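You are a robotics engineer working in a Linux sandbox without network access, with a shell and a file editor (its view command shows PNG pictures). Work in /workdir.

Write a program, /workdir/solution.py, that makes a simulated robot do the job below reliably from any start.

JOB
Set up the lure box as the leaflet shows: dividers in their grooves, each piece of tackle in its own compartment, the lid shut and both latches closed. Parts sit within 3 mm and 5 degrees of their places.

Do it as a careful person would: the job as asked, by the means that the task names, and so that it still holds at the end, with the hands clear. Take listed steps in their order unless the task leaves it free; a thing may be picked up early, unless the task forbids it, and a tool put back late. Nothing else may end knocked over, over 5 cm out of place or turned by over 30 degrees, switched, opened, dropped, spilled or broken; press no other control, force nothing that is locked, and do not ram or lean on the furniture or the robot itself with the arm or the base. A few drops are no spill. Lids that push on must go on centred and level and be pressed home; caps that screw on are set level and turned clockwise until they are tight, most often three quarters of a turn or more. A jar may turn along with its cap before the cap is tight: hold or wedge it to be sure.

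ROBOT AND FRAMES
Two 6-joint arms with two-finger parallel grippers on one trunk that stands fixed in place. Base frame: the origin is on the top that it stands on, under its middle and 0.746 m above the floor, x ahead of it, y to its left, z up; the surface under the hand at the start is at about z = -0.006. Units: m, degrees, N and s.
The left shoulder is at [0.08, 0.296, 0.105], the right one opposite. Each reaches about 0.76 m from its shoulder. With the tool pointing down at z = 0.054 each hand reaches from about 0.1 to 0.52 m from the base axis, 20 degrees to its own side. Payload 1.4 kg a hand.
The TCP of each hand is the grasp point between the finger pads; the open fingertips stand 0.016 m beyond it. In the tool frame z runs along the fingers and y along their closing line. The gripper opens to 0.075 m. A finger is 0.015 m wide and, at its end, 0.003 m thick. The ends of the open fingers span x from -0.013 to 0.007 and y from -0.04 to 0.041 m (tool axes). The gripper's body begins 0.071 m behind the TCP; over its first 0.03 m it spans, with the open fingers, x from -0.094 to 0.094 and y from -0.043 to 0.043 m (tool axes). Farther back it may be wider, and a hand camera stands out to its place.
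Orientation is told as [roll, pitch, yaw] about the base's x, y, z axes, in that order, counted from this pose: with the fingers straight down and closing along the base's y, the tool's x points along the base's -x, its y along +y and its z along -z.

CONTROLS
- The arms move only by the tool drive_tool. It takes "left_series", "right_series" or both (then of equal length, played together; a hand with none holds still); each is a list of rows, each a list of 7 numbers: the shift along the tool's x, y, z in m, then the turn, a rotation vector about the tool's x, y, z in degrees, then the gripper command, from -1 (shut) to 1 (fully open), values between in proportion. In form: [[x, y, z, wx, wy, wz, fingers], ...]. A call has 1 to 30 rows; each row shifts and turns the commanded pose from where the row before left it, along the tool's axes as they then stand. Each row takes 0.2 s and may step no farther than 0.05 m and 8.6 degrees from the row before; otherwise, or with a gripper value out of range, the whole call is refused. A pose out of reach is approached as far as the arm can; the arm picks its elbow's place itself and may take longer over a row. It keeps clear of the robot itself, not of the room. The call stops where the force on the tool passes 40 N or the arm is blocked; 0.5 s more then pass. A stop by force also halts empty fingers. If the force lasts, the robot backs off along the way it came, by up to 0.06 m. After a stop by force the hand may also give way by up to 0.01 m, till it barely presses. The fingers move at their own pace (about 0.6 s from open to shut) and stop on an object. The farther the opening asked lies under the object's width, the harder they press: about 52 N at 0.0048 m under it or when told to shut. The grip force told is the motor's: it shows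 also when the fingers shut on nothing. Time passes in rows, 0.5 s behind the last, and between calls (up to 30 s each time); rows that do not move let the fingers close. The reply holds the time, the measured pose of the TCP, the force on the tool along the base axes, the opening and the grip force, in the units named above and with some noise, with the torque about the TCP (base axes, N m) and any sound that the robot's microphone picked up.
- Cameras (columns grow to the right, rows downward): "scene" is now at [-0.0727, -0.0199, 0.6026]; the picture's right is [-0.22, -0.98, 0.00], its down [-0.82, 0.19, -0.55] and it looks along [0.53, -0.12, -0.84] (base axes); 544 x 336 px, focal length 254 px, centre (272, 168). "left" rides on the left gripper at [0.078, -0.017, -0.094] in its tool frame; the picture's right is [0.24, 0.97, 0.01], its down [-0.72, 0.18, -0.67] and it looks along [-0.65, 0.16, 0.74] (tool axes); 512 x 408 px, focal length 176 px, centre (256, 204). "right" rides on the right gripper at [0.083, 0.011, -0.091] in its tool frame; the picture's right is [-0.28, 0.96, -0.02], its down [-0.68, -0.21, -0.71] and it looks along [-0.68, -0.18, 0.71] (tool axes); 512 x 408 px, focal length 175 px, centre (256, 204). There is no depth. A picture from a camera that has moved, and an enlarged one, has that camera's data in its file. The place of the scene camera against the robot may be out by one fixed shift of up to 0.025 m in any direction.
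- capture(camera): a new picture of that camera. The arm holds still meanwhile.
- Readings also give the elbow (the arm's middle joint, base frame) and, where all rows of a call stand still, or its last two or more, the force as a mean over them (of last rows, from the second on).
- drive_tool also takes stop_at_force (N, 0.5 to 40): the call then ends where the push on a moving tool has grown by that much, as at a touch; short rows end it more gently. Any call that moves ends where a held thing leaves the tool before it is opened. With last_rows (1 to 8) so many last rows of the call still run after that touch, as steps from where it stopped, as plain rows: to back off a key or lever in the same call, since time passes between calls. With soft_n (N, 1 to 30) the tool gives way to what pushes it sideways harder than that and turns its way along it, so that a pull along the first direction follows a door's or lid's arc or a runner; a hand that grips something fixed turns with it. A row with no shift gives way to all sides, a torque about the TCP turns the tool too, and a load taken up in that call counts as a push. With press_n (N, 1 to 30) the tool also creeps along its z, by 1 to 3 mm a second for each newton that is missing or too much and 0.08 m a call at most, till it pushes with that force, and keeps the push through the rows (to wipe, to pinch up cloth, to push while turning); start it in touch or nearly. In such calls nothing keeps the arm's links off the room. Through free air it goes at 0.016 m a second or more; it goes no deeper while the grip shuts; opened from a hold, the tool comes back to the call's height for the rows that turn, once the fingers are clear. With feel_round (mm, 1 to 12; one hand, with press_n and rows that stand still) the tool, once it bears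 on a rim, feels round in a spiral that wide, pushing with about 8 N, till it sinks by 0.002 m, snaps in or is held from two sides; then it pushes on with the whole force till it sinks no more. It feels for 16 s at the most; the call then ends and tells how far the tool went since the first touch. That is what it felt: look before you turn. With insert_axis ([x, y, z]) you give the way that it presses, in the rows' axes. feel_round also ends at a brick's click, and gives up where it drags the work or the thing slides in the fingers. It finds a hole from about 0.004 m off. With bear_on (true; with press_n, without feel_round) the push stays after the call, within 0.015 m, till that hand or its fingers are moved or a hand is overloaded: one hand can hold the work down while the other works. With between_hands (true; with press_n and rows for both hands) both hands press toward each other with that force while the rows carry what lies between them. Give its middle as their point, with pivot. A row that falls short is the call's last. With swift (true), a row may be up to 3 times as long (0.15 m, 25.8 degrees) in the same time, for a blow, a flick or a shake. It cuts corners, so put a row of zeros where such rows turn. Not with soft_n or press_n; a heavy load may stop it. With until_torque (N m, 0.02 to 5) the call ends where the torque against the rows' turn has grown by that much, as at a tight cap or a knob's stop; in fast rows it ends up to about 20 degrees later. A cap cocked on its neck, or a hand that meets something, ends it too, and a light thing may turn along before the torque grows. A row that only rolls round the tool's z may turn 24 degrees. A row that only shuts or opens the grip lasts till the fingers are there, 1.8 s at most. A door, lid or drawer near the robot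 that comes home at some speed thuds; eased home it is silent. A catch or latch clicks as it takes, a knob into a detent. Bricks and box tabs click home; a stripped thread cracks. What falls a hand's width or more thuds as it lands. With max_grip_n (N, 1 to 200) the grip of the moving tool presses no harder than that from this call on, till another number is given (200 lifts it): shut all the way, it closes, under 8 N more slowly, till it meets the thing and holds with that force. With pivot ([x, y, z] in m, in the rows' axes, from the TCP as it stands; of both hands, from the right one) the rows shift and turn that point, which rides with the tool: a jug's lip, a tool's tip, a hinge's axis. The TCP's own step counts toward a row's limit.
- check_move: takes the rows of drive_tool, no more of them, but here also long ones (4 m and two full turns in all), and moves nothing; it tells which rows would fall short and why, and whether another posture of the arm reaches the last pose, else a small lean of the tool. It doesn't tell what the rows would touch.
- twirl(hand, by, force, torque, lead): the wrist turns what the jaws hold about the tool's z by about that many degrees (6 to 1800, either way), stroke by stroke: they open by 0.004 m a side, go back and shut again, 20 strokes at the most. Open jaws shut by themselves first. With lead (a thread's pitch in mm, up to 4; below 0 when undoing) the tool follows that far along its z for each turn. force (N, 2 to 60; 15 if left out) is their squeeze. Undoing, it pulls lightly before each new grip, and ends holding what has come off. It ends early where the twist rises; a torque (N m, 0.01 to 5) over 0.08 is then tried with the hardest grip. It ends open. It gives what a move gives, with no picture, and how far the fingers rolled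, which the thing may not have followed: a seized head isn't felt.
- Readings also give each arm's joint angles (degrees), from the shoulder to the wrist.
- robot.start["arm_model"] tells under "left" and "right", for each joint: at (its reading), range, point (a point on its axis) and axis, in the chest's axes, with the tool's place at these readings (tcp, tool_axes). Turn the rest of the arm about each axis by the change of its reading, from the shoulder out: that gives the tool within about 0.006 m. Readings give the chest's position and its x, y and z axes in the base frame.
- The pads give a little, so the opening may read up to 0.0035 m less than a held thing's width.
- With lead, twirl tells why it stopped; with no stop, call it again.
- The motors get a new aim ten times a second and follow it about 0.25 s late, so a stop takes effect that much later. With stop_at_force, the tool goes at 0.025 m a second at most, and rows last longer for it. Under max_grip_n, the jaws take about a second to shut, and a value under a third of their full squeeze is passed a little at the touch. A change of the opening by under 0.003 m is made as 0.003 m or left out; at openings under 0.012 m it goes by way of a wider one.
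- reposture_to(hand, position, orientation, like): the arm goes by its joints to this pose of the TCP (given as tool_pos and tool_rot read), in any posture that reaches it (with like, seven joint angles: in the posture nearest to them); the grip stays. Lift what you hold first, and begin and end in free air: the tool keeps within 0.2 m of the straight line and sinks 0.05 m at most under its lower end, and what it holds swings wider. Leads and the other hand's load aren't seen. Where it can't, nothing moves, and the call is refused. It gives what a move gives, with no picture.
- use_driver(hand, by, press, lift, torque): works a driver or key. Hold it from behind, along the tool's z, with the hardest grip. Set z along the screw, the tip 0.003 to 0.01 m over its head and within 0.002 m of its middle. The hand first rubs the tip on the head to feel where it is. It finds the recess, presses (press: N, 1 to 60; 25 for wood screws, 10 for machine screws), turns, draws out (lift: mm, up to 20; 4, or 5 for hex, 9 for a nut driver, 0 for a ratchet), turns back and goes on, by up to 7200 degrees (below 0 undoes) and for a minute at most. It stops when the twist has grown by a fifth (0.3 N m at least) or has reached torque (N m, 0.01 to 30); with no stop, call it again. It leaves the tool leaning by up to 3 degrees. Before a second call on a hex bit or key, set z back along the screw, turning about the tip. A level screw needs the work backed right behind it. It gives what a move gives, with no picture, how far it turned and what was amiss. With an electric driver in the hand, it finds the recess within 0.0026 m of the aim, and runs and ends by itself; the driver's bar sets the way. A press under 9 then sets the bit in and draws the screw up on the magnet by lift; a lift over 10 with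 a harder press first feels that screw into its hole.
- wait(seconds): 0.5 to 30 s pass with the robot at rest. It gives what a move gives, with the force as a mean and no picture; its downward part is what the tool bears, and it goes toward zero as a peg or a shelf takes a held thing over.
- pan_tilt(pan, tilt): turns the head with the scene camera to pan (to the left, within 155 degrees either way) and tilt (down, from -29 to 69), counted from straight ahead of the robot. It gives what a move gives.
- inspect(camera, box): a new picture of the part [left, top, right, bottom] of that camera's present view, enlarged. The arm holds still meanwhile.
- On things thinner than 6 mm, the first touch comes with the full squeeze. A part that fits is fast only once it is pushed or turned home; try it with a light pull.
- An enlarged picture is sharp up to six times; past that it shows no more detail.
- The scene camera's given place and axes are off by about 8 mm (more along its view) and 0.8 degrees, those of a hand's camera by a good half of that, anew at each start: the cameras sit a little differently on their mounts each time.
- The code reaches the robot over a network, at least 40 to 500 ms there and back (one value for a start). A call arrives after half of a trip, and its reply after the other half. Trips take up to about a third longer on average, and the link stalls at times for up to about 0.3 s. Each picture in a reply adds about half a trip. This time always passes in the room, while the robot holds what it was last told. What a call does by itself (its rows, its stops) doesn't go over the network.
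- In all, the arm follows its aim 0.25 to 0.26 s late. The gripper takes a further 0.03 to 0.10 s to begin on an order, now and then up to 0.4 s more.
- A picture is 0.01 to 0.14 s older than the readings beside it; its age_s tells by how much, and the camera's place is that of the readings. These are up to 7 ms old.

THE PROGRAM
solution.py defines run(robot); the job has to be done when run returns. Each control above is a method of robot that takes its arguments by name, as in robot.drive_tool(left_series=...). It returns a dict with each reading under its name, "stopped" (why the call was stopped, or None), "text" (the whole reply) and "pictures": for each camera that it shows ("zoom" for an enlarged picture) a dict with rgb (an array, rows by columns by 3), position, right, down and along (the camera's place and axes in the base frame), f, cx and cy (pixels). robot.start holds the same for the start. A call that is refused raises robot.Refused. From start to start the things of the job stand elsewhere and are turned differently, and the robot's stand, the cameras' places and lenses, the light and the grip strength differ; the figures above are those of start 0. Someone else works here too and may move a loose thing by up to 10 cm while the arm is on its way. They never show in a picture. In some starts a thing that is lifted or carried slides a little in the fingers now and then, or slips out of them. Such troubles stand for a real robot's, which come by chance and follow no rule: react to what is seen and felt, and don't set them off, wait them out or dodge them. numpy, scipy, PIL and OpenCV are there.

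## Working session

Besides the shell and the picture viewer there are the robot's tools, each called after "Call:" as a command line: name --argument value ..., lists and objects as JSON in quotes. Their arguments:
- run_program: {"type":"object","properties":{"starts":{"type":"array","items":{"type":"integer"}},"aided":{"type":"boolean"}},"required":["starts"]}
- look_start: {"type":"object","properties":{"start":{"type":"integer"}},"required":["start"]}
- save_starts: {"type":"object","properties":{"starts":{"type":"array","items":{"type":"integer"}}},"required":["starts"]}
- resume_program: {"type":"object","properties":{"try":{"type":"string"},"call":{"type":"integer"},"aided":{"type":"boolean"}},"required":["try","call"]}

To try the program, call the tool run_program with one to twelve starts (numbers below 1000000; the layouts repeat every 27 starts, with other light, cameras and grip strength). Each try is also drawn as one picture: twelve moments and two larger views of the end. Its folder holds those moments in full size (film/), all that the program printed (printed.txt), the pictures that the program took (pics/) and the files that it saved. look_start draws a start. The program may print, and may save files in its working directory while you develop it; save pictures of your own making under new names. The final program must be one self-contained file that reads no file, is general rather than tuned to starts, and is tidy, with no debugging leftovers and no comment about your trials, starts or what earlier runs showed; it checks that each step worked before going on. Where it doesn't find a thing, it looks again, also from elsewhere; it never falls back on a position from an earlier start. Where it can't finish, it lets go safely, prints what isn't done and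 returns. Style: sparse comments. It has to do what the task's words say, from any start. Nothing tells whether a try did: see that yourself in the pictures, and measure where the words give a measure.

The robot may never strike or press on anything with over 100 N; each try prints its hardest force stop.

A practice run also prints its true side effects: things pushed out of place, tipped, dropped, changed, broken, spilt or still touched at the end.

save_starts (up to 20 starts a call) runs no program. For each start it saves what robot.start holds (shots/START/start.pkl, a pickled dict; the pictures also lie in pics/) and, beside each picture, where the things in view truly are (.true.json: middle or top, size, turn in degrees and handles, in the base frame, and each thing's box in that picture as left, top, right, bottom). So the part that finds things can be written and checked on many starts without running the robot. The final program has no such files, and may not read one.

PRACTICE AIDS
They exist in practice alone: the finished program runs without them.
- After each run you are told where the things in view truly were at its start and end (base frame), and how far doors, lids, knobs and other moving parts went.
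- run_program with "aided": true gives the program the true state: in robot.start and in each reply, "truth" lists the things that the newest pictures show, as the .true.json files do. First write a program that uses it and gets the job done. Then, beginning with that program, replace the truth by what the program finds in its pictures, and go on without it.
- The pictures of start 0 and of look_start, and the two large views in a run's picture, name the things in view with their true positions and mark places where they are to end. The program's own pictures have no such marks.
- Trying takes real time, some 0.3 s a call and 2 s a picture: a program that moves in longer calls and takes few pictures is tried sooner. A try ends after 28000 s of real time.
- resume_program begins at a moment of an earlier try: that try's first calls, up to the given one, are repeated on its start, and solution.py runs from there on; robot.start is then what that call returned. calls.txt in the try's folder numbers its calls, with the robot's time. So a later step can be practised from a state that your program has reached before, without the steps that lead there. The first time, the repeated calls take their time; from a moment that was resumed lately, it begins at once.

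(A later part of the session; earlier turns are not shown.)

Call:
run_program --starts '[427,428,434,436]' --aided true

```text
start 427: the program ran to its end; ended at 1024 s after 554 calls; force stops 0; side effects: none; picture: runs/048_start427/film.png
truly, at the start (base frame, m): lure box middle [0.263, -0.281, 0.014], turned -178.0 degrees; divider middle [0.151, -0.514, 0.017], turned -95.0 degrees; divider middle [0.148, -0.548, 0.017], turned -95.0 degrees; divider middle [0.146, -0.582, 0.017], turned -95.0 degrees; divider middle [0.143, -0.616, 0.017], turned -95.0 degrees; divider middle [0.14, -0.65, 0.017], turned -95.0 degrees; divider middle [0.137, -0.684, 0.017], turned -95.0 degrees; round bobber middle [0.419, -0.395, 0.009], turned 93.0 degrees; split shot tub middle [0.459, -0.322, 0.006], turned -150.0 degrees; round bobber middle [0.359, -0.674, 0.009], turned -2.0 degrees; swivel tub middle [0.4, -0.456, 0.006], turned -127.0 degrees; leader spool middle [0.415, 0.024, 0.001], turned -170.0 degrees; small crankbait middle [0.308, -0.007, 0.001], turned -41.0 degrees; small crankbait middle [0.436, -0.133, 0.001], turned 79.0 degrees; small crankbait middle [0.225, -0.094, 0.001], turned -36.0 degrees; lead weight middle [0.369, 0.275, 0.003], turned -41.0 degrees
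truly, at the end (base frame, m): lure box middle [0.283, -0.28, 0.014], turned -165.0 degrees; divider middle [0.146, -0.582, 0.017], turned -95.0 degrees; divider middle [0.143, -0.616, 0.017], turned -95.0 degrees; divider middle [0.14, -0.65, 0.017], turned -95.0 degrees; divider middle [0.137, -0.684, 0.017], turned -95.0 degrees; round bobber middle [0.419, -0.395, 0.009], turned 93.0 degrees; split shot tub middle [0.162, 0.036, 0.006], turned -149.0 degrees; swivel tub middle [0.4, -0.456, 0.006], turned -127.0 degrees; leader spool middle [0.415, 0.024, 0.001], turned -170.0 degrees; small crankbait middle [0.376, -0.299, 0.005], turned -165.0 degrees; small crankbait middle [0.292, -0.323, 0.005], turned -165.0 degrees; small crankbait middle [0.208, -0.345, 0.002], turned -166.0 degrees; pine post middle [-0.325, -0.712, 0.009], turned -178.0 degrees; brass rattle middle [0.323, 0.32, 0.003], turned -66.0 degrees; lead weight middle [0.369, 0.275, 0.003], turned -41.0 degrees; lead weight middle [0.331, 0.333, 0.003], turned -89.0 degrees
truly, parts that move: right lure box latch turns from 0 (shut) to 70 (open) degrees: 70 at the start, 70 to 70 on the way, 70 at the end; left lure box latch turns from 0 (shut) to 70 (open) degrees: 70 at the start, 70 to 70 on the way, 70 at the end; lure box lid turns from 0 (shut) to 130 (open) degrees: 130 at the start, 130 to 130 on the way, 130 at the end
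orange crankbait -1 est-truth [ 1.2  2.1 -0. ] yaw 0.8 tilt 0
blue crankbait -2 est-truth [ 0.5  3.  -0. ] yaw 0.4 tilt 0
FAILED white crankbait 1 the white crankbait is out of reach

start 428: the program ran to its end; ended at 1486 s after 768 calls; force stops 0; side effects: none; picture: runs/048_start428/film.png
truly, at the start (base frame, m): lure box middle [0.368, -0.226, 0.019], turned -53.0 degrees; divider middle [0.408, -0.439, 0.022], turned -49.0 degrees; divider middle [0.43, -0.465, 0.022], turned -49.0 degrees; divider middle [0.452, -0.491, 0.022], turned -49.0 degrees; divider middle [0.474, -0.516, 0.022], turned -49.0 degrees; divider middle [0.497, -0.542, 0.022], turned -49.0 degrees; divider middle [0.519, -0.568, 0.022], turned -49.0 degrees; round bobber middle [0.536, -0.616, 0.013], turned 16.0 degrees; split shot tub middle [0.526, -0.396, 0.01], turned -146.0 degrees; round bobber middle [0.63, -0.493, 0.013], turned 139.0 degrees; swivel tub middle [0.584, -0.36, 0.01], turned 9.0 degrees; leader spool middle [0.208, -0.322, 0.005], turned -61.0 degrees; small crankbait middle [0.185, -0.125, 0.005], turned 159.0 degrees; small crankbait middle [0.222, -0.404, 0.005], turned -137.0 degrees; small crankbait middle [0.234, 0.023, 0.005], turned 130.0 degrees; right lure box latch middle [0.332, -0.348, 0.024], turned to 70.0 degrees (shut 0.0, open 70.0)
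truly, at the end (base frame, m): lure box middle [0.368, -0.226, 0.019], turned -53.0 degrees; divider middle [0.408, -0.439, 0.022], turned -49.0 degrees; divider middle [0.43, -0.465, 0.022], turned -49.0 degrees; divider middle [0.452, -0.491, 0.022], turned -49.0 degrees; divider middle [0.474, -0.516, 0.022], turned -49.0 degrees; divider middle [0.497, -0.542, 0.022], turned -49.0 degrees; divider middle [0.519, -0.568, 0.022], turned -49.0 degrees; split shot tub middle [0.526, -0.396, 0.01], turned -146.0 degrees; round bobber middle [0.63, -0.493, 0.013], turned 139.0 degrees; swivel tub middle [0.584, -0.36, 0.01], turned 9.0 degrees; leader spool middle [0.208, -0.322, 0.005], turned -61.0 degrees; small crankbait middle [0.355, -0.129, 0.012], turned -54.0 degrees; small crankbait middle [0.403, -0.2, 0.009], turned -53.0 degrees; small crankbait middle [0.455, -0.267, 0.007], turned -53.0 degrees; lure box lid middle [0.485, -0.137, 0.107], turned to 130.0 degrees (shut 0.0, open 130.0); right lure box latch middle [0.332, -0.348, 0.024], turned to 70.0 degrees (shut 0.0, open 70.0)
truly, parts that move: right lure box latch turns from 0 (shut) to 70 (open) degrees: 70 at the start, 70 to 70 on the way, 70 at the end; left lure box latch turns from 0 (shut) to 70 (open) degrees: 70 at the start, 70 to 70 on the way, 70 at the end; lure box lid turns from 0 (shut) to 130 (open) degrees: 130 at the start, 130 to 130 on the way, 130 at the end
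FAILED orange crankbait -2 the orange crankbait is not where it was
blue crankbait -1 est-truth [ 1.6  2.5 -0. ] yaw 0.4 tilt 0
FAILED white crankbait 1 the white crankbait is not where it was

start 434: the program ran to its end; ended at 505 s after 292 calls; force stops 0; side effects: none; picture: runs/048_start434/film.png
truly, at the start (base frame, m): lure box middle [0.319, -0.143, 0.022], turned -44.0 degrees; divider middle [0.421, -0.301, 0.025], turned -38.0 degrees; divider middle [0.448, -0.322, 0.025], turned -38.0 degrees; divider middle [0.475, -0.343, 0.025], turned -38.0 degrees; divider middle [0.501, -0.364, 0.025], turned -38.0 degrees; divider middle [0.528, -0.385, 0.025], turned -38.0 degrees; divider middle [0.554, -0.407, 0.025], turned -38.0 degrees; round bobber middle [0.327, -0.357, 0.016], turned 179.0 degrees; split shot tub middle [0.249, -0.25, 0.013], turned 87.0 degrees; round bobber middle [0.416, -0.532, 0.016], turned 133.0 degrees; swivel tub middle [0.114, -0.057, 0.013], turned -123.0 degrees; leader spool middle [0.53, -0.562, 0.008], turned -38.0 degrees; small crankbait middle [0.324, 0.048, 0.008], turned 139.0 degrees; small crankbait middle [0.14, 0.081, 0.008], turned -143.0 degrees; small crankbait middle [0.202, -0.329, 0.008], turned 24.0 degrees; lure box lid middle [0.422, -0.037, 0.11], turned to 130.0 degrees (shut 0.0, open 130.0)
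truly, at the end (base frame, m): lure box middle [0.319, -0.143, 0.022], turned -44.0 degrees; divider middle [0.421, -0.301, 0.025], turned -38.0 degrees; divider middle [0.448, -0.322, 0.025], turned -38.0 degrees; divider middle [0.475, -0.343, 0.025], turned -38.0 degrees; divider middle [0.501, -0.364, 0.025], turned -38.0 degrees; divider middle [0.528, -0.385, 0.025], turned -38.0 degrees; divider middle [0.554, -0.407, 0.025], turned -38.0 degrees; round bobber middle [0.327, -0.357, 0.016], turned 179.0 degrees; split shot tub middle [0.249, -0.25, 0.013], turned 87.0 degrees; round bobber middle [0.416, -0.532, 0.016], turned 133.0 degrees; swivel tub middle [0.114, -0.057, 0.013], turned -123.0 degrees; leader spool middle [0.53, -0.562, 0.008], turned -38.0 degrees; small crankbait middle [0.286, -0.052, 0.012], turned -44.0 degrees; small crankbait middle [0.349, -0.113, 0.012], turned -45.0 degrees; small crankbait middle [0.413, -0.173, 0.012], turned -45.0 degrees; lure box lid middle [0.422, -0.038, 0.11], turned to 130.0 degrees (shut 0.0, open 130.0)
truly, parts that move: lure box lid turns from 0 (shut) to 130 (open) degrees: 130 at the start, 130 to 130 on the way, 130 at the end; right lure box latch turns from 0 (shut) to 70 (open) degrees: 70 at the start, 70 to 70 on the way, 70 at the end; left lure box latch turns from 0 (shut) to 70 (open) degrees: 70 at the start, 70 to 70 on the way, 70 at the end
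orange crankbait 1 est-truth [ 1.3  2.1 -0. ] yaw -0.7 tilt 0
blue crankbait -2 est-truth [2.5 2.4 0. ] yaw -0.0 tilt 0
white crankbait -1 est-truth [2.1 2.  0. ] yaw 0.6 tilt 0

start 436: the program ran to its end; ended at 1140 s after 538 calls; force stops 0; side effects: none; picture: runs/048_start436/film.png
truly, at the start (base frame, m): lure box middle [0.394, 0.042, 0.02], turned -27.0 degrees; divider middle [0.358, -0.245, 0.023], turned -54.0 degrees; divider middle [0.378, -0.272, 0.023], turned -54.0 degrees; divider middle [0.398, -0.3, 0.023], turned -54.0 degrees; divider middle [0.418, -0.327, 0.023], turned -54.0 degrees; divider middle [0.438, -0.355, 0.023], turned -54.0 degrees; divider middle [0.457, -0.382, 0.023], turned -54.0 degrees; round bobber middle [0.319, -0.346, 0.015], turned -24.0 degrees; split shot tub middle [0.136, -0.227, 0.012], turned -180.0 degrees; round bobber middle [0.496, -0.254, 0.015], turned -150.0 degrees; swivel tub middle [0.215, -0.042, 0.012], turned 88.0 degrees; leader spool middle [0.257, -0.131, 0.007], turned 5.0 degrees; small crankbait middle [0.137, -0.14, 0.007], turned -5.0 degrees; small crankbait middle [0.085, -0.041, 0.007], turned 26.0 degrees; small crankbait middle [0.159, 0.196, 0.007], turned -54.0 degrees; divider block middle [0.407, -0.313, 0.007], turned -54.0 degrees
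truly, at the end (base frame, m): lure box middle [0.394, 0.042, 0.02], turned -27.0 degrees; divider middle [0.378, -0.272, 0.023], turned -54.0 degrees; divider middle [0.398, -0.3, 0.023], turned -54.0 degrees; divider middle [0.418, -0.327, 0.023], turned -54.0 degrees; divider middle [0.438, -0.355, 0.023], turned -54.0 degrees; divider middle [0.457, -0.382, 0.023], turned -54.0 degrees; split shot tub middle [0.136, -0.227, 0.012], turned -180.0 degrees; round bobber middle [0.496, -0.254, 0.015], turned -150.0 degrees; swivel tub middle [0.218, -0.039, 0.012], turned 90.0 degrees; leader spool middle [0.257, -0.131, 0.007], turned 5.0 degrees; small crankbait middle [0.337, 0.122, 0.011], turned -28.0 degrees; small crankbait middle [0.415, 0.081, 0.012], turned -26.0 degrees; small crankbait middle [0.493, 0.04, 0.011], turned -28.0 degrees; lure box lid middle [0.462, 0.173, 0.109], turned to 130.0 degrees (shut 0.0, open 130.0); right lure box latch middle [0.414, -0.083, 0.026], turned to 70.0 degrees (shut 0.0, open 70.0); left lure box latch middle [0.281, -0.014, 0.026], turned to 70.0 degrees (shut 0.0, open 70.0)
truly, parts that move: lure box lid turns from 0 (shut) to 130 (open) degrees: 130 at the start, 130 to 130 on the way, 130 at the end; right lure box latch turns from 0 (shut) to 70 (open) degrees: 70 at the start, 70 to 70 on the way, 70 at the end; left lure box latch turns from 0 (shut) to 70 (open) degrees: 70 at the start, 70 to 70 on the way, 70 at the end
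orange crankbait -1 est-truth [ 1.3  1.7 -0. ] yaw 0.4 tilt 0
FAILED blue crankbait -2 the blue crankbait is not where it was
white crankbait 1 est-truth [1.6 1.8 0. ] yaw -0.5 tilt 0
```

```bash
cd /workdir; cat > dev/roll.sh <<'E'
for r in /workdir/runs/$1_*; do echo "## $r"; sed -n '/== stow/,$p' $r/out.txt | grep "== stow\|plan\|TROUB\|held\|seat\|FAIL\|SLIDE\|stopover" | awk '/==/{printf "\n%s %s: ",$5,$7;next} /TROUBLE.*not where/{printf "T ";next} /plan/{printf "P%.0f ",$NF;next} /stopover/{printf "S%.0f ",$4;next} /SLIDE/{printf "%s ",$3;next} /TROUB|FAIL/{printf "[%s %s %s] ",$1,$(NF-1),$NF;next} {printf "%s%s:%s ",substr($3,1,1),$1,$NF}'; echo; done
E
sh dev/roll.sh 048
```

```text
## /workdir/runs/048_start427

orange -1: P17 h115:49 s130:48 P4 S13 s142:48 h150:13 P17 h173:0 s185:0 h199:35 T 
blue -2: P-inf S17 h227:48 P17 h249:50 s264:48 P4 S13 s275:48 h283:12 P17 h305:0 s316:0 h331:40 
white 1: P-inf SLIDE h357:1 P14 T P13 T P12 T P12 h445:89 s467:90 P-inf S13 s480:90 T P-inf NO NO [494 of reach] P-inf NO NO [506 of reach] P-inf NO NO [518 of reach] P-inf NO NO [530 of reach] P-inf NO NO [542 of reach] P-inf NO NO [554 of reach] [554 of reach] 
## /workdir/runs/048_start428

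orange -2: P17 h98:100 s109:98 P4 S13 s121:98 T P-2 S10 s159:98 h167:73 P17 h189:156 s205:155 P1 S12 s216:155 h224:124 P17 h247:130 s262:128 P4 S13 s274:128 h284:149 P17 T P17 h306:156 s323:155 P1 S12 s334:155 h342:119 P17 h364:100 s376:111 P0 S7 s387:111 T [387 it was] h401:37 
blue -1: P17 h421:49 s442:48 P3 S5 s454:48 h463:12 P17 h484:0 s504:0 h519:37 
white 1: P17 h541:89 s554:90 P3 S12 s566:90 h576:125 P17 h597:90 s612:90 P3 S12 s624:90 T P17 s627:90 T P3 S12 s639:90 T s646:90 P1 S5 s657:90 h667:125 P17 h686:89 s703:90 P3 S12 s714:90 T s721:90 P1 S8 s732:90 T s739:90 P-1 S7 s750:90 T s757:90 P-2 S5 s768:90 T [768 it was] 
## /workdir/runs/048_start434

orange 1: P-inf S9 h76:15 [76 the fingers] P-inf S9 h79:9 P17 h100:0 s118:0 
blue -2: P13 h163:1 s179:0 h195:34 
white -1: P14 h217:50 s233:48 P3 S12 s245:48 h254:12 P17 h274:0 s292:0 
## /workdir/runs/048_start436

orange -1: P14 h83:50 s102:48 P-0 S6 s138:48 h147:12 P17 h169:0 s183:0 h208:34 h237:82 
blue -2: P11 h262:104 s281:98 P3 S13 s292:98 h299:70 P16 T P14 T P13 T P11 T P9 T P7 h415:48 s427:48 P3 S13 s437:48 T P-inf S16 s447:48 T P3 S13 s457:48 T s466:48 P2 S11 s477:48 T [477 it was] 
white 1: P-inf S14 h501:1 P14 h522:0 s538:0 
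```

```bash
cd /workdir && ls dev && cat dev/mk.sh dev/final.sh && wc -l dev/p*.py
```

```text
armcal2.pkl
b1.py
b10.py
b11.py
b12.py
b13.py
b2.py
b3.py
b4.py
b5.py
b6.py
b7.py
b8.py
b9.py
ba.py
bb.py
bd.py
bg.py
bob
bt.py
bv.py
bx.py
c1.pkl
c1.py
c2.py
c3.py
c4.pkl
c4.py
c4b.py
c5.pkl
c5.py
c6.py
c7.py
c8.py
c9.py
cx.pkl
d1.py
dbg.py
e1.py
e2.py
e3.py
e4.py
e5.py
e6.py
ed.py
f1.py
f2.py
fake.py
final.sh
fr.py
fr2.py
fr3.py
fr4.py
fr5.py
fr6.py
g1.py
g2.py
g3.py
g4.py
g5.py
g6.py
g7.py
g8.py
g9.py
h1.py
h2.py
h3.py
h4.py
h5.py
j1.py
j2.py
j3.py
k1.py
k10.py
k11.py
k12.py
k13.py
k14.py
k15.py
k16.py
k17.py
k18.py
k19.py
k2.py
k20.py
k21.py
k22.py
k23.py
k24.py
k25.py
k26.py
k27.py
k28.py
k29.py
k3.py
k30.py
k31.py
k32.py
k33.py
k34.py
k35.py
k4.py
k5.py
k6.py
k7.py
k8.py
k9.py
layouts.pkl
layouts.py
lib.py
logwrap.py
m1.py
m2.py
m3.py
m4.py
m5.py
m6.py
m7.py
m8.py
mk.sh
mksim.py
mont.py
old_p2.py
old_p2b.py
old_p7.py
p0_core.py
p1_body.py
p2_see.py
p3_lines.py
p4_rig.py
p5_find.py
p5_match.py
p6_scene.py
p7_plan.py
p8_job.py
p9_run.py
probe2.py
r10.py
r11.py
r12.py
r13.py
r14.py
r15.py
r16.py
r2.py
r3.py
r4.py
r5.py
r6.py
r7.py
r8.py
r9.py
rack
rd.py
rk.py
roll.sh
rp.py
s1.py
s2.py
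s3.py
s4.py
scenecal.pkl
sh.sh
sim.py
sims
snap.py
st.py
t.py
t1.py
tip.sh
top.py
truth.py
v.py
w.py
#!/bin/sh
cd /workdir; cat dev/p[0-9]_*.py dev/dbg.py dev/logwrap.py dev/$1.py > solution.py; python3 -m pyflakes solution.py 2>/dev/null; python3 -c "import solution"
#!/bin/sh
cd /workdir; cat dev/p[0-9]_*.py | grep -v '^ *log(\|#D$' > solution.py; python3 -c "import solution"; wc solution.py
   175 dev/p0_core.py
   110 dev/p1_body.py
   102 dev/p2_see.py
   152 dev/p3_lines.py
   445 dev/p4_rig.py
   209 dev/p5_find.py
    92 dev/p5_match.py
   476 dev/p6_scene.py
   252 dev/p7_plan.py
   716 dev/p8_job.py
    22 dev/p9_run.py
    38 dev/probe2.py
  2789 total
```

```bash
cd /workdir && sh dev/mk.sh r10 && cat dev/r10.py dev/p9_run.py dev/dbg.py && df -h /workdir | tail -1 && du -sh runs
```

```text
JOB, plain_run = [], run


def run(robot):
    import time; t0=time.time()
    robot = Logged(robot) if type(robot).__name__!='Replay' else robot
    try:
        plain_run(robot); job=JOB[0]
        job.rig.close_up(job.face(job.scene.B[:3,3]),job.box_outline())
    except Exception as e:
        if type(e).__name__=='End': raise
        import traceback; log(traceback.format_exc()); print(traceback.format_exc()[-400:])
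    print('END',round(time.time()-t0),round(time.process_time()),__import__('resource').getrusage(0).ru_maxrss//1000)


def run(robot):
    job = Job(robot)

    def attempt(name, *step):
        log('==', name)
        try:
            job.persist(*step)
        except (Trouble, robot.Refused) as trouble:
            log('FAILED', name, trouble)
            print('Could not %s: %s.' % (name, trouble))
            return False
        return True

    JOB.append(job)  #D
    steps = job.steps()
    for name, *step in steps:
        if not attempt(name, *step) and not job.can_do_without(step[0]):
            print('Not done: %s.' % '; '.join([name] + [later[0] for later in steps]))
            break
    attempt('move the hands clear', job.withdraw)


MM = np.array([1e3] * 3 + [57.3] * 3)
LOG = []


def local(A, B):
    D = inv(A) @ B
    return (np.r_[D[:3, 3], rotvec(D[:3, :3])] * MM).round(1)


def log(*a):
    text = ' '.join('%.3f' % x if isinstance(x, (float, np.floating)) else np.array2string(x, precision=3, suppress_small=True, max_line_width=300) if isinstance(x, np.ndarray) else str(x) for x in a)
    if LOG:
        LOG[0](text)


def true_pose(t):
    return pose([*t['centre'][:2], t['foot_top_z'][0]], rz(t['yaw']))


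def check(job, thing, T):
    """estimate minus truth, in the box's axes"""
    TT = getattr(job.rig.robot, 'seen_truth', None)
    if not isinstance(TT, dict) or 'box' not in TT:
        return ''
    word = thing.name.split()[-1]
    Bt = true_pose(TT['box']) @ pose([0, 0.0035, 0])
    B = job.scene.B
    c = apply(T, [0, 0, getattr(thing, 'height', 0.039) / 2])
    e = [(((c - B[:3, 3]) - (t['centre'] - Bt[:3, 3])) @ B[:3, :3] * 1e3, t) for t in TT['now'] if t['name'].endswith(word)]
    if not e:
        return 'truth: none'
    e, t = min(e, key=lambda a: norm(a[0]))
    return 'est-truth %s yaw %.1f tilt %s' % (e.round(1), wrap(yaw_of(T) - t['yaw'], 180 if thing.alike else 360) if word in ('divider', 'crankbait') else 0, t.get('tilt'))
/dev/vda        252G   14G   68G  17% /
11G	runs
```

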